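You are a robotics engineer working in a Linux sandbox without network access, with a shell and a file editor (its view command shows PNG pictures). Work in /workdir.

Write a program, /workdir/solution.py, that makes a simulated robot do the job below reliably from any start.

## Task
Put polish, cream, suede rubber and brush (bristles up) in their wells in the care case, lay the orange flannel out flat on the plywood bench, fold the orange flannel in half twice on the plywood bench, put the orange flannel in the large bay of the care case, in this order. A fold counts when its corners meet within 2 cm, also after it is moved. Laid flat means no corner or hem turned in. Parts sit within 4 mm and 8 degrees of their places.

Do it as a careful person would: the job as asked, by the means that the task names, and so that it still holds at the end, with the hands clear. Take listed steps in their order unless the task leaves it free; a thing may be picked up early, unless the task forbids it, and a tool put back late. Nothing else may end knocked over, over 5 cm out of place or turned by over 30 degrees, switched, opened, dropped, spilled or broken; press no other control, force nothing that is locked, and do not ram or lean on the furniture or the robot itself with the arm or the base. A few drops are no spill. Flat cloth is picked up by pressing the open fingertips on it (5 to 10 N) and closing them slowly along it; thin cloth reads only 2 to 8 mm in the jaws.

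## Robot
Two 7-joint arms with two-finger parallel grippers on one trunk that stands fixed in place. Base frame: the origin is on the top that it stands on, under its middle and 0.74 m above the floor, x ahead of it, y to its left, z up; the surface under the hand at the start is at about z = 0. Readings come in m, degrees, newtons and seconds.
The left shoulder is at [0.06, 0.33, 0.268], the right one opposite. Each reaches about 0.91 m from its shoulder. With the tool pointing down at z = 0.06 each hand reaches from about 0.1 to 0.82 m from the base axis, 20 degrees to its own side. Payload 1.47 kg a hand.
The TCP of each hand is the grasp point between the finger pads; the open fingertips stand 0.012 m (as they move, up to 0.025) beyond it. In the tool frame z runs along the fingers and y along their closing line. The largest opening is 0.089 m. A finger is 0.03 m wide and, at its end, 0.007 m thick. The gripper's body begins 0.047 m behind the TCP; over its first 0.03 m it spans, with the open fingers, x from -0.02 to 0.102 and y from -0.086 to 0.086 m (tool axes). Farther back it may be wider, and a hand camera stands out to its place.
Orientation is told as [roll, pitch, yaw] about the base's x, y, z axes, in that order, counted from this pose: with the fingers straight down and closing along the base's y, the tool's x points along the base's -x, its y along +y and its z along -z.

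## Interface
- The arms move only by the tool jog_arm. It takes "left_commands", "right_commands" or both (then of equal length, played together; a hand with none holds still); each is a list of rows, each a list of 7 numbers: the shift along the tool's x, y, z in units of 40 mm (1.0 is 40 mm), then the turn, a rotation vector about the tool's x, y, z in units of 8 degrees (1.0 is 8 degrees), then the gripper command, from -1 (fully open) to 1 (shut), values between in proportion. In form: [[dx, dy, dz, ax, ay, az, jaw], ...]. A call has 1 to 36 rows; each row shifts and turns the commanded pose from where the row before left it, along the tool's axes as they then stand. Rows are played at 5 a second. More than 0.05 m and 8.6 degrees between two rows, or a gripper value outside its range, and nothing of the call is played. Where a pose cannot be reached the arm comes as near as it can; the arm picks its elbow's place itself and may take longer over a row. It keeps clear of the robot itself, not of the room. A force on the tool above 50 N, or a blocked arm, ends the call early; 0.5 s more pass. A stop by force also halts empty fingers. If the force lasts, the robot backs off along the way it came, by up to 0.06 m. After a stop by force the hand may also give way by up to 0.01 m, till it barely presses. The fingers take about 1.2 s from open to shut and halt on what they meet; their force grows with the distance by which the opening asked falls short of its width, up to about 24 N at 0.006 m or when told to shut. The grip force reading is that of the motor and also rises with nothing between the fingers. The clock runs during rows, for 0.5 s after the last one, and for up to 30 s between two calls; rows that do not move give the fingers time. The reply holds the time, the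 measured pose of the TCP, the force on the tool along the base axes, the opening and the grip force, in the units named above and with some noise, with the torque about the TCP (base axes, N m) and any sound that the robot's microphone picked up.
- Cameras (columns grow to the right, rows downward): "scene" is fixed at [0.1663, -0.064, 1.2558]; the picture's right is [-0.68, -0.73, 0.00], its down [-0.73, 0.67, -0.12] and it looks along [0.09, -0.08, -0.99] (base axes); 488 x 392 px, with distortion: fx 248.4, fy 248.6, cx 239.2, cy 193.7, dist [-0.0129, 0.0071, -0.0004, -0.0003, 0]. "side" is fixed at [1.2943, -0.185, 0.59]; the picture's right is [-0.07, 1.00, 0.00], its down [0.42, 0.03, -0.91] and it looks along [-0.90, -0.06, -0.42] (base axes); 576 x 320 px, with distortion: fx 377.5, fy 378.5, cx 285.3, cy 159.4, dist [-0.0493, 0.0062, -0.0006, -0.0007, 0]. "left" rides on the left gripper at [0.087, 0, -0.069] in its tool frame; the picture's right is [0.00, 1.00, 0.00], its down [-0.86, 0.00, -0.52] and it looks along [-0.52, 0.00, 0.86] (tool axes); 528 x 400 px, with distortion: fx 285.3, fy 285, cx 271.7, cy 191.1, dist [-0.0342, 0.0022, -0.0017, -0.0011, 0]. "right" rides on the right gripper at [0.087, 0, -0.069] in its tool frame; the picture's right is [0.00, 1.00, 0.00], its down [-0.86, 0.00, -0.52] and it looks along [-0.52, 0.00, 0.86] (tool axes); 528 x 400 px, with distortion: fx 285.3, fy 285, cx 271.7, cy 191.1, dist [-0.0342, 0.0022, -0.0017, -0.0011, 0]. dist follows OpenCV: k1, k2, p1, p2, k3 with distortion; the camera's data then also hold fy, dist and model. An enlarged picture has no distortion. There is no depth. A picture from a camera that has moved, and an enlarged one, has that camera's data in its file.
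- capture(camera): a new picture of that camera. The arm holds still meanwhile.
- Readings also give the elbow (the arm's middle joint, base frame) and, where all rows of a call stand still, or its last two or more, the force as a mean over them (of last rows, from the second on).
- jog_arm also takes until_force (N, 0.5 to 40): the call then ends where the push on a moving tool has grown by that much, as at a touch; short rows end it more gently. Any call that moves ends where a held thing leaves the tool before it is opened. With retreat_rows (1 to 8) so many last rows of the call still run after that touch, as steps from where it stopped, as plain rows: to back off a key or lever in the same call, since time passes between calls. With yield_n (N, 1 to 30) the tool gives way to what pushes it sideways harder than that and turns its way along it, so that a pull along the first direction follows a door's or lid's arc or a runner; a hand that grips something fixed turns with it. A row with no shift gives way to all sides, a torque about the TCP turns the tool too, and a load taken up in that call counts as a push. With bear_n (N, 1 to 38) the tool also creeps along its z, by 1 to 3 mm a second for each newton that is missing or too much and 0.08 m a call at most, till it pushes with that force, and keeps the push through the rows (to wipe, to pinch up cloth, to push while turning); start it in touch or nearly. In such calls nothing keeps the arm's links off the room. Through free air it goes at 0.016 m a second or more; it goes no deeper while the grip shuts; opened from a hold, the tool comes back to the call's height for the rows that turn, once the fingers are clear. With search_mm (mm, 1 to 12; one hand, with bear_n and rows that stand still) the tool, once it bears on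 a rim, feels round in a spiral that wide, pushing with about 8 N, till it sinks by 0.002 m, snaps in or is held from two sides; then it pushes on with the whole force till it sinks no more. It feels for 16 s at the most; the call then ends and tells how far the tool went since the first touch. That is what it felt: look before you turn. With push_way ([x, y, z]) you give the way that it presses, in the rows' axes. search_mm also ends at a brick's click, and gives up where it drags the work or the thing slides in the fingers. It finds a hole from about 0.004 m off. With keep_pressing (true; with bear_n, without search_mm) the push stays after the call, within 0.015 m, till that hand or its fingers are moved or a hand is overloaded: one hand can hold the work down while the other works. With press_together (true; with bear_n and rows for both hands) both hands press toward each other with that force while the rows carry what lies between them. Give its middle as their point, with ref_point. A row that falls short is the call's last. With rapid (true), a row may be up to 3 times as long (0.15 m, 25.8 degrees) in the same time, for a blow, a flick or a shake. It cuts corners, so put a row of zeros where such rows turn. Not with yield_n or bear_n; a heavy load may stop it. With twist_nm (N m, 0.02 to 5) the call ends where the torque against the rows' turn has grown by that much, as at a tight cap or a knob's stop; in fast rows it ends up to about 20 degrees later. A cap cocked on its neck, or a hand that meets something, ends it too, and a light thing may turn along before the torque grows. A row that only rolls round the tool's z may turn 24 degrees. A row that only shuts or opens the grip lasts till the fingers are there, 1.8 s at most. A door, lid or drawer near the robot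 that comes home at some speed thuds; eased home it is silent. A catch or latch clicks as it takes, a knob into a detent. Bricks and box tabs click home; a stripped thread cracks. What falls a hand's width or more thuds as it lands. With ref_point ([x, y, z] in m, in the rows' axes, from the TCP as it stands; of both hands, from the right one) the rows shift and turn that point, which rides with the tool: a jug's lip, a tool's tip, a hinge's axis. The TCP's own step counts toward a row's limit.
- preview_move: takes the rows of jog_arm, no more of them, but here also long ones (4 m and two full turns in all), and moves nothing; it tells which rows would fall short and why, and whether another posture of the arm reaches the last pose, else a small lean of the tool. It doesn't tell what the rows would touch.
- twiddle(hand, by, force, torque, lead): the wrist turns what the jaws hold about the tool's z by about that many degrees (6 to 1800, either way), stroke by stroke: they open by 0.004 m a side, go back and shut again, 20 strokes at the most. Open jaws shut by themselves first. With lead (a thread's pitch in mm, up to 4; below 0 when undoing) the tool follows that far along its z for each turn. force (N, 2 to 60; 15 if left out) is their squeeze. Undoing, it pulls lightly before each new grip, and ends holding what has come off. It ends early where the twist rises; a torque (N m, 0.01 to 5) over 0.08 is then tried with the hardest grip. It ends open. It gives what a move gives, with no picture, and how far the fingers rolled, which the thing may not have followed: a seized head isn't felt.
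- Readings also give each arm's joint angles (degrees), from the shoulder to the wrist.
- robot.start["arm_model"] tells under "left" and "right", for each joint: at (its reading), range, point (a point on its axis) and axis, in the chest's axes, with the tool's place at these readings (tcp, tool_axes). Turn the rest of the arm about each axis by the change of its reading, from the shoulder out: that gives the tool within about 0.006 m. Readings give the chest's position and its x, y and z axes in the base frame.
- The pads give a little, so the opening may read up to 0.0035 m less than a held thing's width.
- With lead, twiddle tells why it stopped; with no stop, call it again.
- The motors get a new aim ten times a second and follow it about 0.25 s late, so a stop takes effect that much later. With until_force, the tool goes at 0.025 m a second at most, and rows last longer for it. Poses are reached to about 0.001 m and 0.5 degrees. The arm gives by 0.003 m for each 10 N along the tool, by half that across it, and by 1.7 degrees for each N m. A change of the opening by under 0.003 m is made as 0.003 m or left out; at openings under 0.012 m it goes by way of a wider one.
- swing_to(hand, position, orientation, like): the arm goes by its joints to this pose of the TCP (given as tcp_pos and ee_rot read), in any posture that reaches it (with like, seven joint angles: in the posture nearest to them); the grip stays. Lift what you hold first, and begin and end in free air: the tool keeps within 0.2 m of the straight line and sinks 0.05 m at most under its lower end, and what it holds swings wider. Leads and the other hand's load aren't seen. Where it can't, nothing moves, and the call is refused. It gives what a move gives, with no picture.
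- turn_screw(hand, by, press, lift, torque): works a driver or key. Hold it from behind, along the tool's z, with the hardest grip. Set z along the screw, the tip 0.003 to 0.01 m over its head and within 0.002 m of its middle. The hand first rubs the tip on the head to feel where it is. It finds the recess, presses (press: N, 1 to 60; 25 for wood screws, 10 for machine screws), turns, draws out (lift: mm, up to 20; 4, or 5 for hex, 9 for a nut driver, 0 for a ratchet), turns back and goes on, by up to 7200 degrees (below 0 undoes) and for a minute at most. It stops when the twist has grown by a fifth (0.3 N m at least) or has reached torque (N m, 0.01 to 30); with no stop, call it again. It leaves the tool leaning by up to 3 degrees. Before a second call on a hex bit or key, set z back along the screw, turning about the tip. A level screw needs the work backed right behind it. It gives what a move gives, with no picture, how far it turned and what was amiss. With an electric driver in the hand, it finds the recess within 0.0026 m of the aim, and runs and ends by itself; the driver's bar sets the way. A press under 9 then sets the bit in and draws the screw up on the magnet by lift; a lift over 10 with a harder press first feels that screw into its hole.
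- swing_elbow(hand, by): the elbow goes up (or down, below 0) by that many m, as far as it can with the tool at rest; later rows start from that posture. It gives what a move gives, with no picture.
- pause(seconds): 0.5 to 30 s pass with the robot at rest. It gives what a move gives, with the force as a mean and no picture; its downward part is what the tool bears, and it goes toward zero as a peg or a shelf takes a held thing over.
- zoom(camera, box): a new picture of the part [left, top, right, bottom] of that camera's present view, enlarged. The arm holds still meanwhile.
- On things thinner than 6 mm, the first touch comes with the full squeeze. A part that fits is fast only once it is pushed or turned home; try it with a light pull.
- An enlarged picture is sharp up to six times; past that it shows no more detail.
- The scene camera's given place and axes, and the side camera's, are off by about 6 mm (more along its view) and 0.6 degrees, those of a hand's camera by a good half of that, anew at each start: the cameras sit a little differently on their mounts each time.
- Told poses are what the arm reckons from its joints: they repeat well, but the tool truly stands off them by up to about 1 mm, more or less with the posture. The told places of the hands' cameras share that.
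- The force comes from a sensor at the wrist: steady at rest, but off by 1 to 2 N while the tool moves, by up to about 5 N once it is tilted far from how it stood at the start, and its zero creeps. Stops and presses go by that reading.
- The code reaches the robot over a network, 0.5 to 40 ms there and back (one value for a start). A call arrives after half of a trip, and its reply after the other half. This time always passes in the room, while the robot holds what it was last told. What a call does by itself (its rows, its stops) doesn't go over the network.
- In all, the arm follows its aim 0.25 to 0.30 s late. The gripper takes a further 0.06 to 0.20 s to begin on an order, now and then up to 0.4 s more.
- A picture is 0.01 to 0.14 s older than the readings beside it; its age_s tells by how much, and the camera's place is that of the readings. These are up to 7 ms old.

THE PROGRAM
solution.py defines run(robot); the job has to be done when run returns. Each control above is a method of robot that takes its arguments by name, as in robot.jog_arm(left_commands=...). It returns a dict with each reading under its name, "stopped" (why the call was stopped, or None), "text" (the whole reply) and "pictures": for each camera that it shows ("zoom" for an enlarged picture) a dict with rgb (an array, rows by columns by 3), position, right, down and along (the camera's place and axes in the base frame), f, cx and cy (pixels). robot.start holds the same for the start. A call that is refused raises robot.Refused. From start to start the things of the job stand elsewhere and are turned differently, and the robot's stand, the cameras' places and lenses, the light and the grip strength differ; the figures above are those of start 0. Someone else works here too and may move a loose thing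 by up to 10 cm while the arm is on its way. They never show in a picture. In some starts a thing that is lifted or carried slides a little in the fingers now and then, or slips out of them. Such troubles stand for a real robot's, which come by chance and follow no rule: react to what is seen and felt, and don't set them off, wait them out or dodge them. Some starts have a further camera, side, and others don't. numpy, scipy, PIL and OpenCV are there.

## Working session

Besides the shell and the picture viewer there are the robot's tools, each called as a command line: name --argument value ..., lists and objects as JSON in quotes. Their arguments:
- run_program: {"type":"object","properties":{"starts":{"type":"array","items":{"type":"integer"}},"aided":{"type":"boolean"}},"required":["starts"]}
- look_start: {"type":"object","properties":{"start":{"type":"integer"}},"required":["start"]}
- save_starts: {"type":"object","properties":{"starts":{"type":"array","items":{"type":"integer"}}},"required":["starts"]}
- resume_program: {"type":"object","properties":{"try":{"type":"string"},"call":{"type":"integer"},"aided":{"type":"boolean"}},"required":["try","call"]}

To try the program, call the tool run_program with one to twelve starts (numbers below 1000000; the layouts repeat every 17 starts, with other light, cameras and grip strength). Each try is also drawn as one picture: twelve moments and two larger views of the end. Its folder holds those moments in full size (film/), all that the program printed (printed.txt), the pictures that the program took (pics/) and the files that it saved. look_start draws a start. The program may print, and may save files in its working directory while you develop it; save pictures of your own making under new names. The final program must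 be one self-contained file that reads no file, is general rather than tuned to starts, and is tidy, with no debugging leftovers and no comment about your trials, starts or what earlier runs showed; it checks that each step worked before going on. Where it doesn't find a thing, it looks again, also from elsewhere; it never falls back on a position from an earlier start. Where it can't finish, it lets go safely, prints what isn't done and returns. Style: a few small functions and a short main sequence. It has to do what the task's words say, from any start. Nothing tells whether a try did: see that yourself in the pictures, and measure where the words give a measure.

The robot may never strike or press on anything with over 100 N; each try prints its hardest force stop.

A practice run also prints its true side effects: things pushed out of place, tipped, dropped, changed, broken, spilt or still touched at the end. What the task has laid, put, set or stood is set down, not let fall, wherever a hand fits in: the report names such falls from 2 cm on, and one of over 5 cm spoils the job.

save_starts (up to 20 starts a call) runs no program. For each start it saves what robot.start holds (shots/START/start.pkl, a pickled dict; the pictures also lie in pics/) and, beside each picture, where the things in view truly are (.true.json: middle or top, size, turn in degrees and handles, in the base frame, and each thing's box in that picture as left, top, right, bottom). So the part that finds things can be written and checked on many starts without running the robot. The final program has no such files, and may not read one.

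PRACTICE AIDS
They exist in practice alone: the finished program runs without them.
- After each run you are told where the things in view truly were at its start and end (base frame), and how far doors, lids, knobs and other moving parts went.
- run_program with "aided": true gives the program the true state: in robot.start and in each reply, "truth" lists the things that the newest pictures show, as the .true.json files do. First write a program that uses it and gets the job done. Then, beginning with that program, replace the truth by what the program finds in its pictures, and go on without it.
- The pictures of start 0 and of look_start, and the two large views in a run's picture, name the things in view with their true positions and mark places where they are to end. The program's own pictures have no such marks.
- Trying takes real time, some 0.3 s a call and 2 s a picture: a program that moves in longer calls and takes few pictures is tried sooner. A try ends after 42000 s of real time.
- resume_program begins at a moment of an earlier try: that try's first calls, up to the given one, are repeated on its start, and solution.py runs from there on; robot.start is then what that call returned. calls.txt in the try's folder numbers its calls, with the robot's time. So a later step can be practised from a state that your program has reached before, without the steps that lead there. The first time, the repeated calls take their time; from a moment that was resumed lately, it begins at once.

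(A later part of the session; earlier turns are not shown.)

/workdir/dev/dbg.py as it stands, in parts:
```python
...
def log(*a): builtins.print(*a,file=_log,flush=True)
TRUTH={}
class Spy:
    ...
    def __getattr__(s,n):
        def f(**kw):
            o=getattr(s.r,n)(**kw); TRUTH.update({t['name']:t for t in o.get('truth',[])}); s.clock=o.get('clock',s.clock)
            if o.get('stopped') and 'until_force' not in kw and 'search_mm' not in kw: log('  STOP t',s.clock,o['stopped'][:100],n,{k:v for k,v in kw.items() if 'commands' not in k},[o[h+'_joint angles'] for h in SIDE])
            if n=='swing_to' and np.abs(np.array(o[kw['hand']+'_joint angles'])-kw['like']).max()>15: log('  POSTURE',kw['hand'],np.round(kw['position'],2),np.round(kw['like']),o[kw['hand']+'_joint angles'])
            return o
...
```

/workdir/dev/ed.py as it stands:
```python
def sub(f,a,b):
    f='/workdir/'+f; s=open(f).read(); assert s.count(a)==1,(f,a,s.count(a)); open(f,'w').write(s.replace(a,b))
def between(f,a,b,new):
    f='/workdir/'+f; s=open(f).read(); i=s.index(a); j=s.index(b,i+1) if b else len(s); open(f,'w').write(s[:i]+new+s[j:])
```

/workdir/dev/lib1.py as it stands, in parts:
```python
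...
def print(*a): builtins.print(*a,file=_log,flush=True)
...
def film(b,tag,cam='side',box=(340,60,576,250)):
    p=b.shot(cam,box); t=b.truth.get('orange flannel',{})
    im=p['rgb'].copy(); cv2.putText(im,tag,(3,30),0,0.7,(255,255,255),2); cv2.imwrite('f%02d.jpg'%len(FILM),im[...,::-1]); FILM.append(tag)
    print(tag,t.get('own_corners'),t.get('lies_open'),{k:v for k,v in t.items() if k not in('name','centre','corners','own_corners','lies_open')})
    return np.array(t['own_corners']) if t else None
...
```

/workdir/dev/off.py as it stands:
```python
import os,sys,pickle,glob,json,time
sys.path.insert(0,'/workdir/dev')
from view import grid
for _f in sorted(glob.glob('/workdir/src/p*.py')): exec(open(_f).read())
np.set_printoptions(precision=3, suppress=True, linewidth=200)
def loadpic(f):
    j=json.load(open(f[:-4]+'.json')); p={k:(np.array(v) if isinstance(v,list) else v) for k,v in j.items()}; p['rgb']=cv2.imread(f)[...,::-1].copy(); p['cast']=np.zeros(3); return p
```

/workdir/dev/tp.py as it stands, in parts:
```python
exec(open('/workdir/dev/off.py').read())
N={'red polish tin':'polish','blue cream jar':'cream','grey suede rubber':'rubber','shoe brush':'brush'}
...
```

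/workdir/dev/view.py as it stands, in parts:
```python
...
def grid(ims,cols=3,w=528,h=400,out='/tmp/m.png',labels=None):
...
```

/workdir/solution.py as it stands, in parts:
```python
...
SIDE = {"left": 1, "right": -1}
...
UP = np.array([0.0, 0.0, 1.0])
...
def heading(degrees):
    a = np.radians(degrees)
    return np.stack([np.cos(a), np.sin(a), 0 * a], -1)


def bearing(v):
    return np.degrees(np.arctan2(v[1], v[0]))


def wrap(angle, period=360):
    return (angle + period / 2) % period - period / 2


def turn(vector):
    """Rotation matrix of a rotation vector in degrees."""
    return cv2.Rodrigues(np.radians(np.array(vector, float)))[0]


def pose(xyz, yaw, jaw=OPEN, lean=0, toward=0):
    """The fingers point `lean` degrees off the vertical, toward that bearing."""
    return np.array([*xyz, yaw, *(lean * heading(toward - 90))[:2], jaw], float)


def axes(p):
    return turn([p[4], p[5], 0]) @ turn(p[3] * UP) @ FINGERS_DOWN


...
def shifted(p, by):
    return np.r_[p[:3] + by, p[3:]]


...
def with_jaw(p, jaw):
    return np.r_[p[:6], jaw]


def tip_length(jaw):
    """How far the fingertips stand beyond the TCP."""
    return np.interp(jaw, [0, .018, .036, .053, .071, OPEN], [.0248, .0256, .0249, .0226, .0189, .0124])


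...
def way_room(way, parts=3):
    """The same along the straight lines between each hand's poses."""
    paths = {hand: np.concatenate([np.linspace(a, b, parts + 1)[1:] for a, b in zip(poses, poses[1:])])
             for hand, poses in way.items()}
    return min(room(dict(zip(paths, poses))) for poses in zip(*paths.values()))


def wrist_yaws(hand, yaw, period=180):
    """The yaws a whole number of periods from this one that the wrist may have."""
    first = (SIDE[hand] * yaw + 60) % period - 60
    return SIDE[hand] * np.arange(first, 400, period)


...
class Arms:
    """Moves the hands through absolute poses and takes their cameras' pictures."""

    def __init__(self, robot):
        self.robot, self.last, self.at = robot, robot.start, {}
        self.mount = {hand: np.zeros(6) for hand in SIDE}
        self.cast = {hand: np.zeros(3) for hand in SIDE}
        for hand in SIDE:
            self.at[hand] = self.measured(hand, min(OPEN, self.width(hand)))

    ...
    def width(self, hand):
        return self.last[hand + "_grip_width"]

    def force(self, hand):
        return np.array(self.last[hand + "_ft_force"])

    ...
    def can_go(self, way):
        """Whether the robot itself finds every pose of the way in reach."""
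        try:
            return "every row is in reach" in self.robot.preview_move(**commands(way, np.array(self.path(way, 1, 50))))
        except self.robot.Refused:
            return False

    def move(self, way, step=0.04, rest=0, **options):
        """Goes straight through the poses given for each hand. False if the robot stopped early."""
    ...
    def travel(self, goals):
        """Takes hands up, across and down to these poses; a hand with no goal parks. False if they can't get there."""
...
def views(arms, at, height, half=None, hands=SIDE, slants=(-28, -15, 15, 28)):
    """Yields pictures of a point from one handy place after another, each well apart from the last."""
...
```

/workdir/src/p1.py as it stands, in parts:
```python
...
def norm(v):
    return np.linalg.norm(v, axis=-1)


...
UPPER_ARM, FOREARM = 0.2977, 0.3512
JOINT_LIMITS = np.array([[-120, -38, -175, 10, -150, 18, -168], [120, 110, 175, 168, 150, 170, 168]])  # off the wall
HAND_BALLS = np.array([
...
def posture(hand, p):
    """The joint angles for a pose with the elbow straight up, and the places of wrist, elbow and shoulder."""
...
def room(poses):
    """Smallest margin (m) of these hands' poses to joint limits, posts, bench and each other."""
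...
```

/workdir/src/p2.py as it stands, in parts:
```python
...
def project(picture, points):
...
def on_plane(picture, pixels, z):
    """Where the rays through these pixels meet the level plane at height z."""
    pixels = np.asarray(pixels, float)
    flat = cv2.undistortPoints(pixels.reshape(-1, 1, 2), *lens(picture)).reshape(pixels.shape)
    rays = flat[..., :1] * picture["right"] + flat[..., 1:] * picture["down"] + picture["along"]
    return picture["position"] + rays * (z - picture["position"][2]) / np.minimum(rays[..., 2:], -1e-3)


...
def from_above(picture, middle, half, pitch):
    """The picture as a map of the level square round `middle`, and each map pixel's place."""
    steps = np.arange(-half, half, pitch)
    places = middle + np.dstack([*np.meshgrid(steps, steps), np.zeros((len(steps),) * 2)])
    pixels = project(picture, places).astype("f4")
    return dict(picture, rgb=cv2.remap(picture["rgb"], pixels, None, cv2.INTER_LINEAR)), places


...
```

View /tmp/m.png

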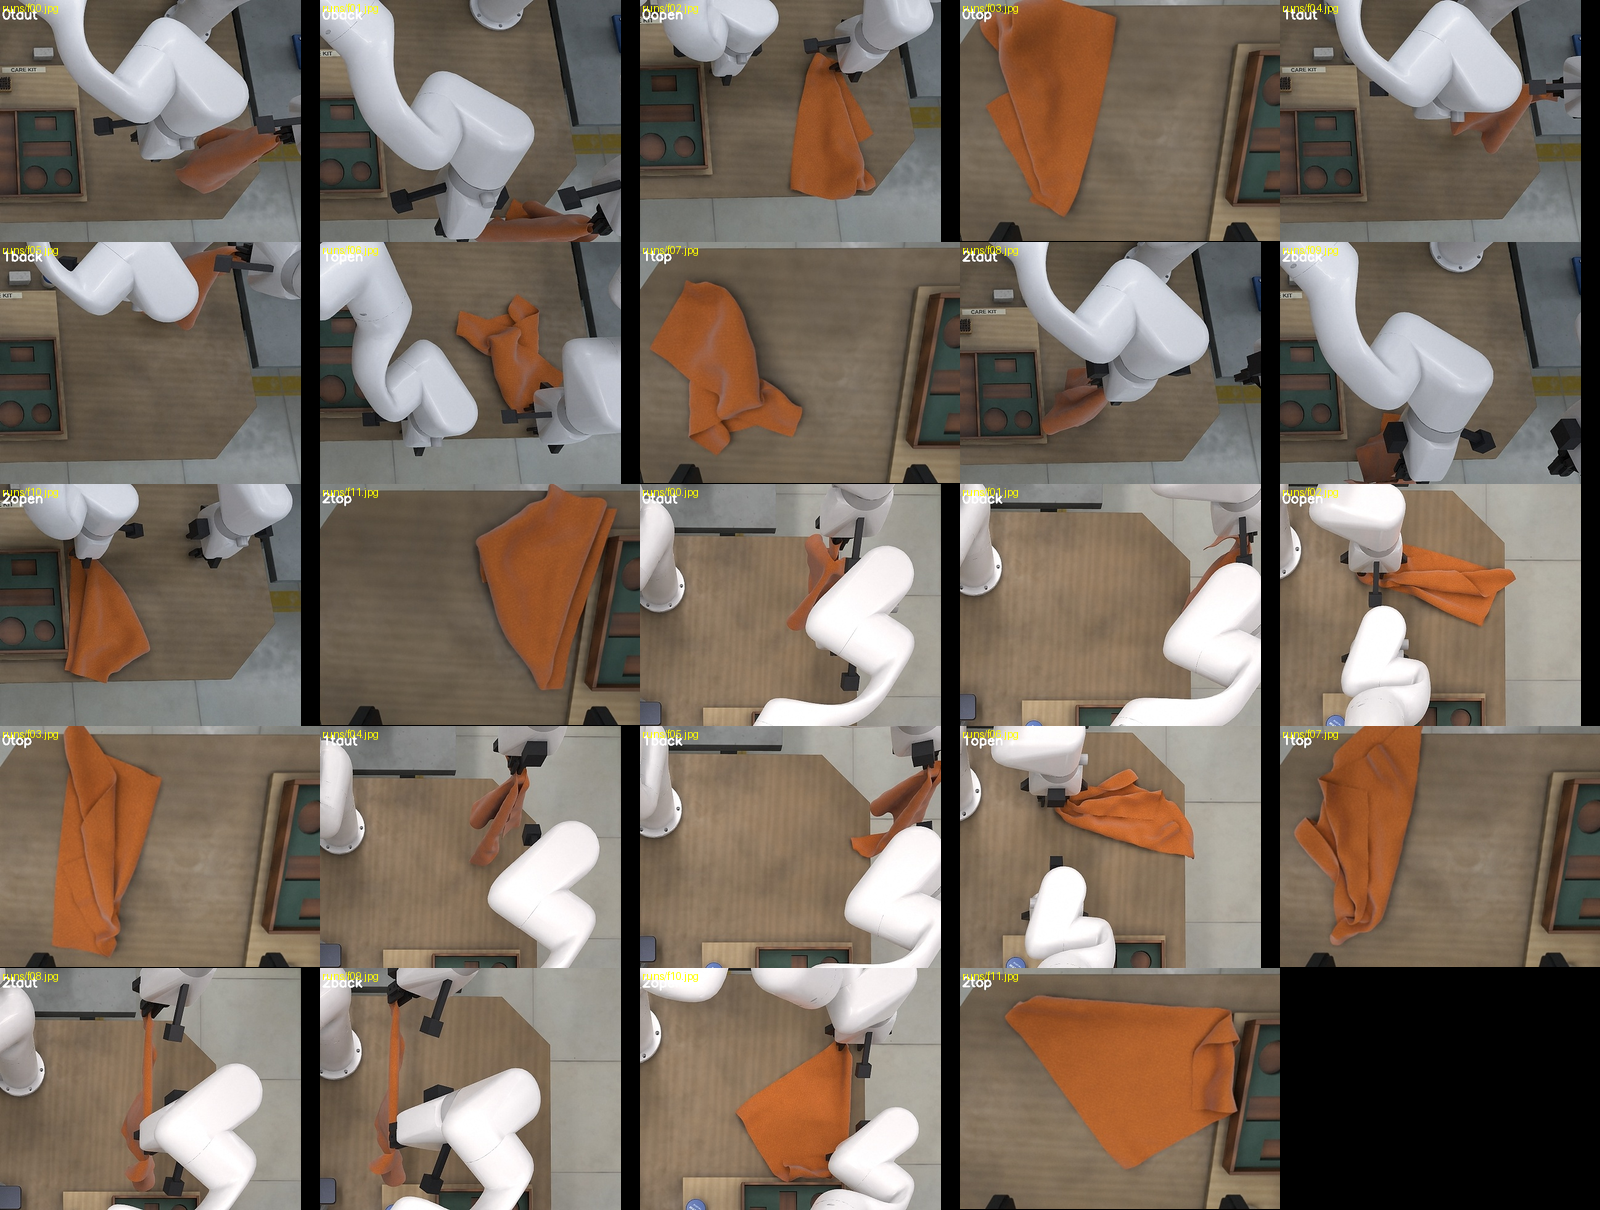

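```bash
cd /workdir; ls shots | tr '\n' ' '; ls runs/004_start0; python - <<'EOF'
import pickle
s=pickle.load(open('/workdir/runs/004_start0/survey.pkl','rb'))
print(type(s),len(s)); 
for x in (s if isinstance(s,list) else s.items()):
    print(str(x)[:200].replace('\n',' '))
    break
EOF
cat dev/view.py; grep -n survey dev/e*.py | head
```

```text
0 1 10 11 12 13 14 15 16 2 3 4 5 6 7 8 9 calls.txt
film
film.png
pics
printed.txt
solution.py
survey.pkl
<class 'tuple'> 2
import numpy as np, cv2
def grid(ims,cols=3,w=528,h=400,out='/tmp/m.png',labels=None):
    rows=(len(ims)+cols-1)//cols; W=np.zeros((rows*h,cols*w,3),np.uint8)
    for k,i in enumerate(ims):
        if i.ndim==2: i=np.dstack([i]*3)
        i=np.clip(i,0,255).astype(np.uint8); s=min(w/i.shape[1],h/i.shape[0]); i=cv2.resize(i,(int(i.shape[1]*s),int(i.shape[0]*s)),interpolation=cv2.INTER_AREA if s<1 else cv2.INTER_LINEAR)
        if labels: cv2.putText(i,str(labels[k]),(3,14),0,0.45,(255,255,0),1)
        W[k//cols*h:k//cols*h+i.shape[0],k%cols*w:k%cols*w+i.shape[1]]=i
    cv2.imwrite(out,W[...,::-1])
dev/e3.py:16:    pickle.dump((data,T),open('survey.pkl','wb'))Traceback (most recent call last):
  File "<stdin>", line 4, in <module>
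AttributeError: 'tuple' object has no attribute 'items'
```

```bash
cd /workdir; cat > /tmp/a.py <<'EOF'
exec(open('/workdir/dev/off.py').read())
ims=[];L=[]
for s in range(17):
    st=pickle.load(open(f'/workdir/shots/{s}/start.pkl','rb'))
    T=None
    for f in glob.glob(f'/workdir/shots/{s}/pics/*.true.json'):
        j=json.load(open(f)); j=j if isinstance(j,list) else j.get('things',j)
        for t in j:
            if t['name']=='orange flannel': T=t
    C=np.array(T['own_corners']); print(s,T['centre'],T['lies_open'],C.round(3).tolist())
for s in range(6):
    data,T=pickle.load(open(f'/workdir/runs/004_start{s}/survey.pkl','rb'))
    t=T['orange flannel'] if isinstance(T,dict) else [x for x in T if x['name']=='orange flannel'][0]
    pics=[d for d in (data.values() if isinstance(data,dict) else data)]
    pics=[p if isinstance(p,dict) else [q for q in p if isinstance(q,dict) and 'rgb' in q][0] for p in pics]
    c=np.array(t['centre'])
    p=min(pics,key=lambda p:norm(project(p,c[None])[0]-[264,170]))
    plan,pl=from_above(p,c*[1,1,0],0.17,0.0007); im=plan['rgb'].copy()
    for i,k in enumerate(t['own_corners']):
        q=on_plane(p,project(p,np.array([k])),0)[0]; u=((q-pl[0,0])[:2]/0.0007).astype(int); cv2.circle(im,tuple(u.tolist()),5,(0,255,255),1); cv2.putText(im,str(i),tuple((u+6).tolist()),0,0.5,(0,255,255),1)
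    ims.append(im); L.append(s)
grid(ims,3,480,480,labels=L)
EOF
python /tmp/a.py
```

```text
0 [0.347, 0.228, 0.019] 0.28 [[0.432, 0.246, 0.001], [0.34, 0.307, 0.001], [0.243, 0.209, 0.011], [0.421, 0.149, 0.005]]
1 [0.257, 0.154, 0.018] 0.26 [[0.348, 0.184, 0.013], [0.241, 0.222, 0.001], [0.165, 0.089, 0.001], [0.339, 0.09, 0.002]]
2 [0.283, 0.155, 0.016] 0.3 [[0.351, 0.185, 0.001], [0.253, 0.227, 0.002], [0.185, 0.129, 0.01], [0.363, 0.089, 0.006]]
3 [0.318, 0.18, 0.018] 0.28 [[0.406, 0.188, 0.001], [0.308, 0.244, 0.002], [0.21, 0.181, 0.002], [0.386, 0.085, 0.002]]
4 [0.32, 0.152, 0.016] 0.33 [[0.392, 0.196, 0.001], [0.285, 0.228, 0.002], [0.223, 0.127, 0.023], [0.443, 0.113, 0.003]]
5 [0.249, 0.14, 0.021] 0.27 [[0.339, 0.163, 0.001], [0.253, 0.209, 0.002], [0.144, 0.153, 0.001], [0.285, 0.056, 0.004]]
6 [0.274, 0.186, 0.016] 0.3 [[0.365, 0.192, 0.001], [0.273, 0.252, 0.002], [0.18, 0.205, 0.01], [0.352, 0.089, 0.003]]
7 [0.413, 0.148, 0.016] 0.31 [[0.505, 0.155, 0.012], [0.412, 0.21, 0.001], [0.284, 0.132, 0.005], [0.447, 0.062, 0.001]]
8 [0.305, 0.166, 0.017] 0.29 [[0.391, 0.169, 0.007], [0.304, 0.236, 0.002], [0.202, 0.164, 0.006], [0.347, 0.075, 0.005]]
9 [0.336, 0.217, 0.018] 0.3 [[0.413, 0.255, 0.001], [0.307, 0.289, 0.002], [0.235, 0.183, 0.003], [0.436, 0.149, 0.004]]
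10 [0.304, 0.206, 0.018] 0.32 [[0.373, 0.253, 0.001], [0.268, 0.269, 0.002], [0.21, 0.138, 0.001], [0.411, 0.174, 0.004]]
11 [0.381, 0.199, 0.017] 0.32 [[0.472, 0.214, 0.001], [0.364, 0.272, 0.002], [0.271, 0.184, 0.001], [0.473, 0.125, 0.003]]
12 [0.282, 0.147, 0.019] 0.29 [[0.37, 0.157, 0.001], [0.267, 0.213, 0.002], [0.181, 0.149, 0.003], [0.359, 0.062, 0.004]]
13 [0.259, 0.144, 0.019] 0.24 [[0.339, 0.167, 0.001], [0.255, 0.222, 0.002], [0.184, 0.15, 0.048], [0.342, 0.073, 0.005]]
14 [0.263, 0.203, 0.019] 0.3 [[0.348, 0.229, 0.006], [0.242, 0.277, 0.002], [0.155, 0.143, 0.001], [0.361, 0.15, 0.003]]
15 [0.287, 0.219, 0.02] 0.22 [[0.368, 0.234, 0.005], [0.283, 0.296, 0.002], [0.268, 0.214, 0.044], [0.347, 0.147, 0.004]]
16 [0.306, 0.239, 0.021] 0.23 [[0.382, 0.26, 0.001], [0.273, 0.29, 0.002], [0.244, 0.266, 0.025], [0.394, 0.145, 0.003]]
```

View /tmp/m.png

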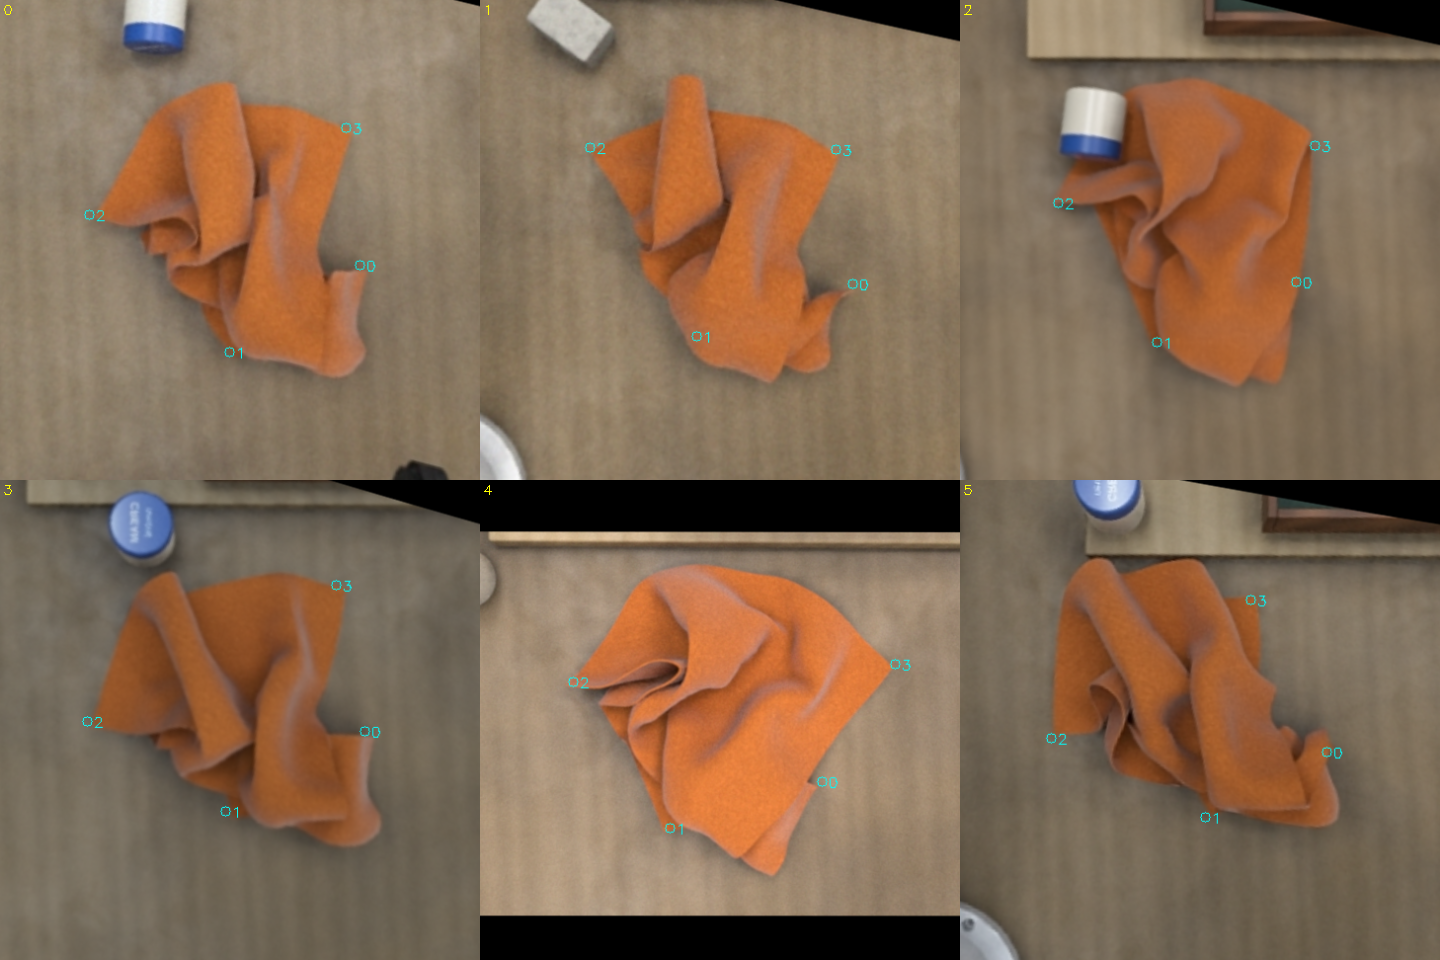

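```bash
cd /workdir; for d in runs/007_start1 runs/009_start8 runs/009_start11; do echo == $d; grep -E "^span|^0\.[0-9]+ \[|^pinched" $d/log.txt | cut -c1-150 | awk '/^span/{printf "%s/%s ",$2,$3; next}{print}' | cut -c1-330 | head -9; done; python - <<'EOF'
import json,glob
for f in glob.glob('/workdir/shots/0/pics/*scene*.true.json'):
    for t in json.load(open(f)): 
        if 'flannel' in t['name'] or 'bench' in t['name'] or 'bay' in t['name']: print(t)
EOF
```

```text
== runs/007_start1
pinched left t 26.7 pose [  0.3348   0.1016   0.0282 180.4579  -0.0018  23.8008] F [-0.3, 0.3, 6.0] w 0.0004 23.8 J [24.9, 15.2, 8.1, 134.2, 13.6, 51.
pinched right t 26.7 pose [   0.1799    0.1013    0.0261 -179.4993    0.4017   -0.1965] F [-0.2, -1.2, 7.2] w 0.0023 11.1 J [23.4, 26.6, 49.5, 131.9, 
0.29/ pinched left t 69.9 pose [  0.5217   0.0006   0.029  181.2788  -0.4393  23.8962] F [0.7, -1.3, 6.9] w 0.002 23.6 J [25.8, 49.5, 7.0, 76.6, 7.5, 74.7, 
pinched right t 69.9 pose [   0.2992   -0.0039    0.0303 -178.8876    0.1047  -24.7028] F [-0.5, -1.2, 8.2] w 0.0 19.7 J [-36.8, -40.6, 111.8, 148.6, 
0.2874/ pinched left t 116.3 pose [  0.5005   0.2918   0.0301 178.5371   0.8877  23.6852] F [-1.4, -1.9, 9.1] w 0.0088 24.4 J [15.1, 30.2, -11.6, 109.8, 7.2, 
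pinched right t 116.3 pose [   0.2651    0.2977    0.0276 -181.7002    0.2029    0.094 ] F [0.7, -0.7, 6.7] w 0.0036 9.8 J [46.9, 58.6, 39.1, 73.1, -3
0.2338/ 
== runs/009_start8
pinched left t 18.6 pose [  0.2323   0.1648   0.0287 148.3997  -0.2424  -0.2031] F [-0.2, -0.7, 5.7] w 0.0027 16.9 J [31.2, -18.2, 17.3, 175.3, 14.1, 
pinched right t 18.6 pose [   0.3334    0.1047    0.0303 -211.7353   10.6831   16.9089] F [-0.9, -1.6, 9.0] w 0.0 5.2 J [8.2, 37.9, 45.4, 116.7, -10.0
0.200/-9.8 pinched left t 60.2 pose [  0.5136   0.2716   0.0289 166.2997  -0.1919  -0.3649] F [0.5, 0.7, 6.5] w 0.0085 2.7 J [4.6, 17.8, 2.6, 131.8, -1.3, 30.1, 
pinched right t 60.2 pose [   0.258     0.3336    0.0257 -193.6991    0.4384   -0.3127] F [-0.2, -1.4, 6.9] w 0.0 7.7 J [59.5, 62.0, 25.8, 59.8, -25.8
0.200/0.2 0.205/-0.2 0.210/-0.0 0.215/-0.2 0.220/-0.3 0.225/-0.1 0.230/-0.1 0.235/-0.3 0.240/-0.3 0.245/-0.3 0.250/-0.3 0.255/-0.6 0.260/-0.1 pinched left t 103.6 pose [  0.2677   0.3329   0.0283 158.9827   3.7355   9.1704] F [0.3, -0.8, 5.4] w 0.0095 24.2 J [27.8, -20.2, -32.3, 172.5, -25.0
pinched right t 103.6 pose [   0.4596    0.2615    0.0271 -201.1995    0.2074   -0.295 ] F [0.1, 0.8, 8.1] w 0.002 17.0 J [41.9, 72.2, 37.1, 43.6, -37
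0.200/0.0 0.205/0.2 0.210/-0.1 0.215/-0.2 0.220/0.0 0.225/0.1 0.230/0.1 0.235/0.0 0.240/-0.2 0.245/-0.5 0.250/-1.1 0.255/-1.8 
== runs/009_start11
pinched left t 22.9 pose [  0.302    0.1874   0.028  163.5003   0.0107  -0.316 ] F [-0.7, 0.4, 4.9] w 0.0029 27.6 J [12.9, -9.2, 19.9, 167.4, 8.2, 21.
pinched right t 22.9 pose [   0.4472    0.1462    0.0293 -196.4349    5.7861   18.9367] F [-1.5, -1.2, 7.9] w 0.0 11.6 J [19.0, 56.4, 38.5, 77.9, -15.
0.200/-2.2 pinched left t 56.1 pose [  0.3152   0.3244   0.0256 325.6009  -0.1175  -0.5255] F [0.9, -1.0, 8.5] w 0.0 22.3 J [-32.5, -16.0, 42.5, 171.5, 29.1, 22.
pinched right t 56.1 pose [   0.4297    0.2505    0.0297 -214.326     5.8279    8.0084] F [0.0, -0.8, 6.8] w 0.0029 28.0 J [43.2, 59.7, 20.0, 62.4, -8
0.200/0.0 0.205/-0.2 0.210/-0.1 0.215/-0.1 0.220/0.0 0.225/0.1 0.230/0.2 0.235/-0.2 0.240/-0.1 0.245/-0.2 0.250/0.1 0.255/-0.1 0.260/-0.1 pinched left t 108.9 pose [ 0.4614  0.1116  0.0275 14.7483 -0.6031 -3.9853] F [9.6, -3.2, -4.3] w 0.0128 0.0 J [39.5, 16.9, -10.1, 135.0, 3.6, 24.6, -
pinched right t 108.9 pose [   0.312     0.0495    0.0435 -169.7601   -1.9529   13.5691] F [-3.3, -3.8, 6.3] w 0.0145 0.5 J [40.2, 21.3, 12.9, 122.0, 
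0.200/1.8 0.205/-4.2 Traceback (most recent call last):
  File "<stdin>", line 4, in <module>
TypeError: string indices must be integers, not 'str'
```

```bash
cd /workdir; cat > dev/c0.py <<'EOF'
# experimental cloth primitives
def touching(point, yaw, jaw, lean=0, toward=0):
    p = pose(point, yaw, jaw, lean, toward)
    tool = axes(p)
    return shifted(p, tool[:, 0] * np.clip(0.06 * tool[2, 0], -0.011, 0.011) - tool[:, 2] * tip_length(jaw))
def up(p,dz): return shifted(p,dz*UP)
def pinch(arms, at, force=7, stride=0.007):
    arms.move({h:up(p,0.015) for h,p in at.items()},step=0.02)
    arms.move({h:up(p,0.004) for h,p in at.items()},step=0.006)
    w=max(p[6] for p in at.values()); n=int(np.ceil((w-0.009)/stride))
    arms.move({h:[with_jaw(arms.at[h],j) for j in [w]*4+list(np.linspace(w,0.009,n+1)[1:])+[0]*3] for h in at},bear_n=force)
    log('  pinched',{h:(arms.width(h),round(arms.at[h][2],4),arms.force(h).tolist()) for h in at})
FILM=[]
def tr(): return TRUTH['orange flannel']
def corners(): return np.array(tr()['own_corners'])
def keep(im,tag):
    im=im.copy(); cv2.putText(im,tag,(3,im.shape[0]-8),0,0.7,(255,255,255),2); cv2.imwrite('f%02d.jpg'%len(FILM),im[...,::-1]); FILM.append(tag)
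def film(arms,tag,at,half=0.2,cam=None):
    P=arms.robot.start['pictures']; cam=cam or ('side' if 'side' in P else 'scene')
    if cam not in P: P[cam]=arms.robot.capture(camera=cam)['pictures'][cam]
    p=P[cam]; at=np.array(at,float); u,v=project(p,at[None])[0]; r=p['f']*half/((at-p['position'])@p['along']); H,W=p['rgb'].shape[:2]
    z=arms.robot.zoom(camera=cam,box=[int(x) for x in (max(0,u-1.3*r),max(0,v-r),min(W-1,u+1.3*r),min(H-1,v+r))])['pictures']['zoom']
    keep(z['rgb'],tag); log(tag,'t=%.0f'%arms.last['clock'],corners().round(3).tolist(),tr()['lies_open'])
def top(arms,tag,at,half=0.23):
    at=np.r_[at[:2],0]
    pic=next(views(arms,at,0.36,half*1.05,('left',),slants=(0,-8,8)))
    plan,pl=from_above(pic,at,half,half/250); im=plan['rgb'].copy(); C=corners()
    for i,k in enumerate(C):
        u=((on_plane(pic,project(pic,k[None]),0)[0]-pl[0,0])[:2]/(half/250)).astype(int); cv2.circle(im,tuple(u.tolist()),4,(0,255,255),1); cv2.putText(im,str(i),tuple((u+6).tolist()),0,0.5,(0,255,255),1)
    keep(im,tag+' %.2f'%tr()['lies_open']); pickle.dump((pic,tr()),open('top%02d.pkl'%(len(FILM)-1),'wb'))
    log(tag,'t=%.0f'%arms.last['clock'],C.round(3).tolist(),tr()['lies_open'],'sides',norm(C-np.roll(C,1,0)).round(3),'diag',norm(C[:2]-C[2:]).round(3))
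    return C
def lay_way(place,ahead,span,yaw,hand,prof):
    """place: middle of the flat cloth; ahead: +1 forward, -1 backward"""
    return [touching([place[0]+ahead*x,place[1]+SIDE[hand]*span/2,z],yaw,0,l if ahead>0 else lb,180) for x,z,l,lb in prof]
PROF=[(-0.13,0.31,25,0),(-0.17,0.28,35,0),(-0.12,0.245,30,0),(-0.03,0.17,20,0),(0.05,0.07,10,5),(0.09,0.025,0,10),(0.115,0.003,0,10)]
def spread_plans(tips,place,w=0.04,a=0.018,b=0.025):
    plans=[]
    for (L,iL),(R,iR) in (tips,tips[::-1]):
        spin=wrap(90-bearing(L-R)); ahead=1 if abs(wrap(bearing(heading(iL)+heading(iR))+spin))>90 else -1
        opts={}
        for h,P,into in (('left',L,iL),('right',R,iR)):
            goal=bearing([-ahead,-SIDE[h]]); d=spin+wrap(goal-into-spin); back=turn(-d*UP)
            c=P*[1,1,0]+back@[-ahead*b,-SIDE[h]*a,0]; opts[h]=[]
            for ye in wrist_yaws(h,90):
                for lean in (0,12,-12,24,-24):
                    p=touching(c,ye-d,w,lean,ye-d); way=[up(p,0.1),p,up(p,0.05),*lay_way(place,ahead,0.24,ye,h,PROF)]
                    m=way_room({h:way},2)
                    if m>-0.004: opts[h].append((way,abs(lean)*0.0006))
        for (l,cl),(r,cr) in itertools.product(opts['left'],opts['right']):
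            plans.append((min(0.02,way_room({'left':l,'right':r},2))-cl-cr,l,r,ahead))
    return sorted(plans,key=lambda p:-p[0])
def stretch(arms,first,most=0.3):
    f=lambda: (arms.force('right')[1]-arms.force('left')[1])/2
    f0=f(); d=first; s=''
    while d<most:
        arms.move({h:shifted(arms.at[h],[0,SIDE[h]*0.003,0]) for h in SIDE},rest=2); d+=0.006; s+='%.3f/%.1f '%(d,f()-f0)
        if f()-f0>1.5: break
    log('  ',s[-80:],[arms.width(h) for h in SIDE]); return norm((arms.at['left']-arms.at['right'])[:2])
def release(arms,hands,w=0.035,force=4):
    arms.move({h:[with_jaw(arms.at[h],j) for j in [0,0,0,0.009,0.016,0.023,0.03,w,w]] for h in hands},bear_n=force)
    arms.move({h:up(arms.at[h],0.05) for h in hands},step=0.015)
def spread(arms,tips,place,tag,films=True,**kw):
    for m,l,r,ahead in spread_plans(tips,place,**kw)[:6]:
        if m>-0.03 and arms.travel({'left':l[0],'right':r[0]}) and arms.can_go({'left':l[1:],'right':r[1:]}): break
    else: log('no plan'); return False
    log(' plan',round(m,3),ahead,l[1].round(3),r[1].round(3),l[3][3],r[3][3])
    yaw={'left':l[3][3],'right':r[3][3]}; way=lambda d:{h:lay_way(place,ahead,d,yaw[h],h,PROF) for h in SIDE}
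    pinch(arms,{'left':l[1],'right':r[1]})
    d=min(0.21,norm((l[1]-r[1])[:2]))
    arms.move({h:[up(arms.at[h],0.05),way(d)[h][0]] for h in SIDE},step=0.025,rest=3)
    d=stretch(arms,d)-0.004
    if films: film(arms,tag+' taut',[place[0]-ahead*0.13,place[1],0.16])
    arms.move({h:p[1:4] for h,p in way(d).items()},step=0.02)
    if films: film(arms,tag+' half',[*place[:2],0.1])
    arms.move({h:p[4:] for h,p in way(d).items()},step=0.02)
    if films: film(arms,tag+' down',[*place[:2],0.03],0.17)
    release(arms,SIDE)
    return True
EOF
cat > dev/c1.py <<'EOF'
def run(robot):
    arms=Arms(robot); case=np.array(TRUTH['wooden care case']['centre']); place=np.array([case[0]-0.01,case[1]+0.35,0])
    C=top(arms,'start',np.array(tr()['centre']),0.17); pair=(2,3)
    for k in range(3):
        mid=C.mean(0) if k else np.array(tr()['centre'])
        if not spread(arms,[(C[i],bearing(mid-C[i])) for i in pair],place,str(k)): break
        C=top(arms,'laid%d'%k,place); pair=(0,1) if pair==(2,3) else (2,3)
EOF
cat > dev/mk.sh <<'EOF'
#!/bin/bash
cd /workdir; cat src/p*.py dev/dbg.py "$@" > solution.py; python -c "import ast;ast.parse(open('solution.py').read())"
EOF
chmod +x dev/mk.sh; dev/mk.sh dev/c0.py dev/c1.py; for s in 0 3 7 9 10 11; do ls shots/$s/pics | grep -c side; done
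```

```text
3
3
3
3
3
3
```

run_program --starts '[0]' --aided true

```text
start 0: the program ran to its end; ended at 6 s after 3 calls; force stops 0; side effects: none; picture: runs/022_start0/film.png
truly, at the start (base frame, m): red polish tin middle [0.272, -0.315, 0.025], turned 90.0 degrees; blue cream jar middle [0.285, 0.074, 0.02], turned -176.0 degrees; shoe brush middle [0.247, -0.17, 0.028], turned 169.0 degrees; grey suede rubber middle [0.292, -0.058, 0.024], turned -130.0 degrees; orange flannel middle [0.347, 0.228, 0.019], its own corners [[0.432, 0.246, 0.001], [0.34, 0.307, 0.001], [0.243, 0.209, 0.011], [0.421, 0.149, 0.005]], 28% lying open; plywood bench top [0.202, -0.21, 0.0], turned 90.0 degrees; large bay of the care case top [0.442, -0.233, 0.017], turned 90.0 degrees; wooden care case middle [0.442, -0.16, 0.027], turned 90.0 degrees; care kit board middle [0.387, -0.16, 0.006], turned 90.0 degrees
truly, at the end (base frame, m): red polish tin middle [0.272, -0.315, 0.025], turned 90.0 degrees; blue cream jar middle [0.285, 0.074, 0.02], turned -176.0 degrees; shoe brush middle [0.247, -0.17, 0.028], turned 169.0 degrees; grey suede rubber middle [0.292, -0.058, 0.024], turned -130.0 degrees; orange flannel middle [0.347, 0.228, 0.019], its own corners [[0.432, 0.246, 0.001], [0.34, 0.307, 0.001], [0.243, 0.209, 0.011], [0.421, 0.149, 0.005]], 28% lying open; plywood bench top [0.202, -0.21, 0.0], turned 90.0 degrees; large bay of the care case top [0.442, -0.233, 0.017], turned 90.0 degrees
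```

```bash
cd /workdir; cat runs/022_start0/log.txt; cat > /tmp/a.py <<'EOF'
exec(open('/workdir/dev/off.py').read()); exec(open('/workdir/dev/c0.py').read())
C=np.array([[0.432, 0.246, 0.001], [0.34, 0.307, 0.001], [0.243, 0.209, 0.011], [0.421, 0.149, 0.005]]); mid=np.array([0.347, 0.228, 0]); place=np.array([0.432,0.19,0])
for ahead in (1,-1):
  for h in SIDE:
    for y in wrist_yaws(h,90): print(ahead,h,y,[round(room({h:p}),3) for p in lay_way(place,ahead,0.24,y,h,PROF)])
for i in (2,3):
  for h in SIDE:
    print(i,h,[(y,[round(room({h:touching(C[i],y,0.04,l,y)}),3) for l in (-24,0,24)]) for y in wrist_yaws(h,0)])
t=time.time(); P=spread_plans([(C[i],bearing(mid-C[i])) for i in (2,3)],place); print(time.time()-t,[(round(p[0],3),p[3]) for p in P])
EOF
python /tmp/a.py | sed 's/np.float64//g'
```

```text
start t=6 [[0.432, 0.246, 0.001], [0.34, 0.307, 0.001], [0.243, 0.209, 0.011], [0.421, 0.149, 0.005]] 0.28 sides [0.098 0.11  0.138 0.188] diag [0.193 0.178]
no plan
1 left 90 [(0.032), (0.034), (0.046), (0.068), (0.071), (0.033), (0.03)]
1 left 270 [(0.032), (0.034), (0.046), (0.068), (0.071), (0.033), (0.03)]
1 right -90 [(0.085), (0.101), (0.1), (0.095), (0.092), (0.062), (0.063)]
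1 right -270 [(0.059), (0.063), (0.069), (0.078), (0.082), (0.062), (0.063)]
-1 left 90 [(0.085), (0.096), (0.082), (0.055), (0.031), (0.022), (0.011)]
-1 left 270 [(0.085), (0.096), (0.082), (0.055), (0.031), (0.022), (0.011)]
-1 right -90 [(-0.005), (-0.02), (0.031), (0.091), (0.064), (0.057), (0.048)]
-1 right -270 [(-0.005), (-0.02), (0.031), (0.066), (0.063), (0.057), (0.048)]
2 left [(np.int64(0), [(0.005), (-0.022), (-0.041)]), (np.int64(180), [(-0.041), (-0.022), (0.015)]), (np.int64(360), [(-0.053), (-0.091), (-0.211)])]
2 right [(np.int64(0), [(0.075), (0.049), (0.027)]), (np.int64(-180), [(0.027), (0.049), (0.053)]), (np.int64(-360), [(-0.123), (-0.166), (-0.238)])]
3 left [(np.int64(0), [(0.006), (0.018), (-0.015)]), (np.int64(180), [(-0.015), (0.018), (0.047)]), (np.int64(360), [(-0.054), (-0.077), (-0.178)])]
3 right [(np.int64(0), [(0.049), (0.055), (0.026)]), (np.int64(-180), [(0.026), (0.055), (0.047)]), (np.int64(-360), [(-0.102), (-0.13), (-0.207)])]
0.8661887645721436 [((-0.034), 1), ((-0.039), 1), ((-0.044), 1), ((-0.045), 1), ((-0.046), 1), ((-0.051), 1), ((-0.051), 1), ((-0.051), 1), ((-0.051), 1), ((-0.052), 1), ((-0.053), 1), ((-0.053), 1), ((-0.054), 1), ((-0.054), 1), ((-0.055), 1), ((-0.055), 1), ((-0.057), 1), ((-0.058), 1), ((-0.059), 1), ((-0.061), 1), ((-0.064), 1), ((-0.064), 1), ((-0.064), 1), ((-0.064), 1), ((-0.08), 1), ((-0.08), 1), ((-0.092), 1), ((-0.092), 1), ((-0.098), 1), ((-0.098), 1)]
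```

```bash
cd /workdir; cat > /tmp/a.py <<'EOF'
exec(open('/workdir/dev/off.py').read()); exec(open('/workdir/dev/c0.py').read())
st=pickle.load(open('/workdir/shots/0/start.pkl','rb')); m=st['arm_model']['left']
print([j['range'] for j in (m['joints'] if 'joints' in m else m)] if not isinstance(m,dict) or 'joints' in m else m)
for r in (0.2,0.22,0.24,0.26,0.28,0.3):
    print(r,[posture('left',touching([0.06+r,0.33,z],180,0.04,l,180))[0][[1,3,5]].round().tolist() for z,l in ((0,0),(0,15),(0.3,0),(0.3,20))])
print('vertical reach map (mm margin), rows x, cols y'); ys=np.arange(-0.05,0.46,0.05); print('     ',ys.round(2))
for h in SIDE:
  for x in np.arange(0.15,0.61,0.05):
    print(h[0],'%.2f'%x,[int(1000*min(0.099,max(room({h:touching([x,y,0],yaw,0.04)}) for yaw in wrist_yaws(h,0,90)))) for y in ys],[int(1000*min(0.099,max(room({h:touching([x,y,0.3],yaw,0.04)}) for yaw in wrist_yaws(h,0,90)))) for y in ys[::2]])
EOF
python /tmp/a.py | sed 's/np.float64//g'
```

```text
{'at': [10.5, 14.13, 26.67, 85.15, -6.4, 82.22, -142.67], 'range': [[-175.0, 175.0], [-116.0, 118.0], [-175.0, 175.0], [-3.0, 181.0], [-175.0, 175.0], [-95.0, 178.0], [-175.0, 175.0]], 'point': [[0.06, 0.33, 0.0], [0.06, 0.33, 0.0], [0.1303, 0.317, 0.2842], [0.1708, 0.2855, 0.2727], [0.4541, 0.0803, 0.3027], [0.4541, 0.0803, 0.3027], [0.5146, 0.0342, 0.2057]], 'axis': [[0.0, 0.0, -1.0], [0.1822, 0.9833, 0.0], [-0.24, 0.0445, -0.9698], [0.5907, 0.7994, -0.1095], [-0.7879, 0.6008, 0.1353], [0.6064, 0.7951, 0.0009], [-0.0006, -0.0007, 1.0]], 'slides': [False, False, False, False, False, False, False], 'tcp': [0.5147, 0.0343, 0.0559], 'tool_axes': [[-1.0, 0.0, -0.0006], [0.0, 1.0, 0.0007], [0.0006, 0.0007, -1.0]]}
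0.2 [[-27.0, 183.0, 24.0], [-15.0, 171.0, 39.0], [-56.0, 143.0, 93.0], [-37.0, 132.0, 106.0]]
0.22 [[-21.0, 179.0, 22.0], [-11.0, 167.0, 39.0], [-52.0, 141.0, 91.0], [-33.0, 129.0, 104.0]]
0.24 [[-16.0, 175.0, 21.0], [-7.0, 163.0, 39.0], [-48.0, 139.0, 88.0], [-29.0, 126.0, 103.0]]
0.26 [[-12.0, 171.0, 20.0], [-4.0, 159.0, 40.0], [-43.0, 137.0, 86.0], [-26.0, 123.0, 102.0]]
0.28 [[-8.0, 167.0, 20.0], [-1.0, 155.0, 40.0], [-39.0, 135.0, 84.0], [-22.0, 120.0, 101.0]]
0.3 [[-4.0, 164.0, 21.0], [3.0, 151.0, 41.0], [-35.0, 132.0, 83.0], [-18.0, 117.0, 101.0]]
vertical reach map (mm margin), rows x, cols y
      [-0.05  0.    0.05  0.1   0.15  0.2   0.25  0.3   0.35  0.4   0.45]
l 0.15 [14, 8, 5, -11, -29, -48, -133, -144, -147, -134, -55] [19, 3, -35, -69, -81, -57]
l 0.20 [16, 10, 6, -3, -19, -33, -46, -62, -64, -49, -36] [47, 10, -24, -52, -61, -42]
l 0.25 [18, 12, 8, 5, -6, -18, -27, -33, -33, -29, -20] [54, 21, -10, -33, -40, -25]
l 0.30 [22, 16, 11, 7, 5, -1, -9, -13, -14, -10, -3] [64, 33, 5, -13, -18, -7]
l 0.35 [27, 21, 15, 11, 8, 6, 5, 5, 5, 5, 6] [75, 46, 22, 6, 1, 11]
l 0.40 [33, 26, 21, 16, 13, 11, 9, 8, 8, 9, 10] [88, 60, 39, 25, 21, 29]
l 0.45 [40, 33, 27, 23, 19, 16, 15, 14, 14, 14, 16] [83, 76, 56, 44, 41, 48]
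l 0.50 [48, 41, 35, 30, 27, 24, 22, 21, 21, 22, 23] [52, 92, 74, 63, 60, 66]
l 0.55 [59, 51, 44, 39, 35, 32, 30, 29, 29, 30, 32] [19, 67, 93, 82, 80, 85]
l 0.60 [57, 62, 55, 50, 46, 42, 40, 39, 39, 40, 42] [-16, 29, 62, 82, 87, 76]
r 0.15 [5, 8, 14, 11, 10, 24, 3, -28, -32, -38, -67] [3, 19, 5, 39, -39, -129]
r 0.20 [6, 10, 16, 23, 31, 41, 40, 17, 14, -25, -74] [10, 47, 39, 39, -46, -136]
r 0.25 [8, 12, 18, 26, 34, 44, 56, 59, 11, -36, -84] [21, 54, 75, 27, -57, -145]
r 0.30 [11, 16, 22, 30, 38, 49, 61, 43, -3, -50, -98] [33, 64, 90, 12, -70, -157]
r 0.35 [15, 21, 27, 35, 44, 54, 67, 24, -21, -67, -114] [46, 75, 70, -5, -87, -172]
r 0.40 [21, 26, 33, 41, 50, 61, 45, 2, -42, -87, -132] [60, 88, 46, -27, -106, -190]
r 0.45 [27, 33, 40, 48, 58, 59, 19, -22, -65, -109, -154] [76, 83, 20, -50, -128, -209]
r 0.50 [35, 41, 48, 57, 66, 29, -10, -50, -91, -134, -177] [92, 52, -8, -77, -152, -231]
r 0.55 [44, 51, 59, 66, 32, -3, -41, -80, -120, -161, -203] [67, 19, -39, -105, -178, -255]
r 0.60 [55, 62, 57, 27, -4, -38, -74, -111, -150, -190, -230] [29, -16, -72, -136, -206, -281]
```

```bash
cd /workdir; python - <<'EOF'
exec(open('dev/ed.py').read())
sub('src/p1.py','[[-120, -38, -175, 10, -150, 18, -168], [120, 110, 175, 168, 150, 170, 168]]','[[-120, -38, -175, 10, -150, 12, -168], [120, 110, 175, 176, 150, 170, 168]]')
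sub('dev/c0.py',"PROF=[(-0.13,0.31,25,0),(-0.17,0.28,35,0),(-0.12,0.245,30,0),(-0.03,0.17,20,0),(0.05,0.07,10,5),(0.09,0.025,0,10),(0.115,0.003,0,10)]",
"PROF=[(-0.10,0.30,25,-15),(-0.17,0.275,35,-25),(-0.12,0.245,30,-20),(-0.03,0.17,20,-10),(0.05,0.07,10,0),(0.09,0.025,0,5),(0.115,0.003,0,5)]")
EOF
cat > /tmp/a.py <<'EOF'
exec(open('/workdir/dev/off.py').read()); exec(open('/workdir/dev/c0.py').read())
for s in range(17):
    T={}
    for f in glob.glob(f'/workdir/shots/{s}/pics/*.true.json'):
        j=json.load(open(f)); j=j if isinstance(j,list) else j.get('things',j)
        T.update({t['name']:t for t in j})
    C=np.array(T['orange flannel']['own_corners']); mid=np.array(T['orange flannel']['centre']); case=np.array(T['wooden care case']['centre']); place=np.array([case[0]-0.01,case[1]+0.35,0])
    P=spread_plans([(C[i],bearing(mid-C[i])) for i in (2,3)],place); print(s,[(round(p[0],3),p[3]) for p in P[:3]])
EOF
python /tmp/a.py | sed 's/np.float64//g'
```

```text
0 [((-0.013), -1), ((-0.022), -1), ((-0.024), -1)]
1 [((-0.021), 1), ((-0.023), 1), ((-0.027), 1)]
2 [((-0.016), -1), ((-0.026), -1), ((-0.027), -1)]
3 [((-0.012), -1), ((-0.016), -1), ((-0.017), -1)]
4 [((-0.005), 1), ((-0.011), 1), ((-0.016), 1)]
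5 [((-0.024), -1), ((-0.029), -1), ((-0.042), -1)]
6 [((-0.012), -1), ((-0.012), -1), ((-0.016), -1)]
7 [((-0.019), -1), ((-0.021), -1), ((-0.022), -1)]
8 [((-0.017), -1), ((-0.025), -1), ((-0.025), -1)]
9 [((-0.019), -1), ((-0.022), 1), ((-0.027), -1)]
10 [((-0.0), 1), ((-0.007), 1), ((-0.007), 1)]
11 [((-0.016), -1), ((-0.021), -1), ((-0.022), -1)]
12 [((-0.015), -1), ((-0.017), -1), ((-0.018), -1)]
13 [((-0.019), -1), ((-0.021), -1), ((-0.024), -1)]
14 [((-0.007), 1), ((-0.007), 1), ((-0.012), 1)]
15 [((-0.046), -1), ((-0.046), -1), ((-0.052), -1)]
16 [((-0.005), -1), ((-0.012), -1), ((-0.016), -1)]
```

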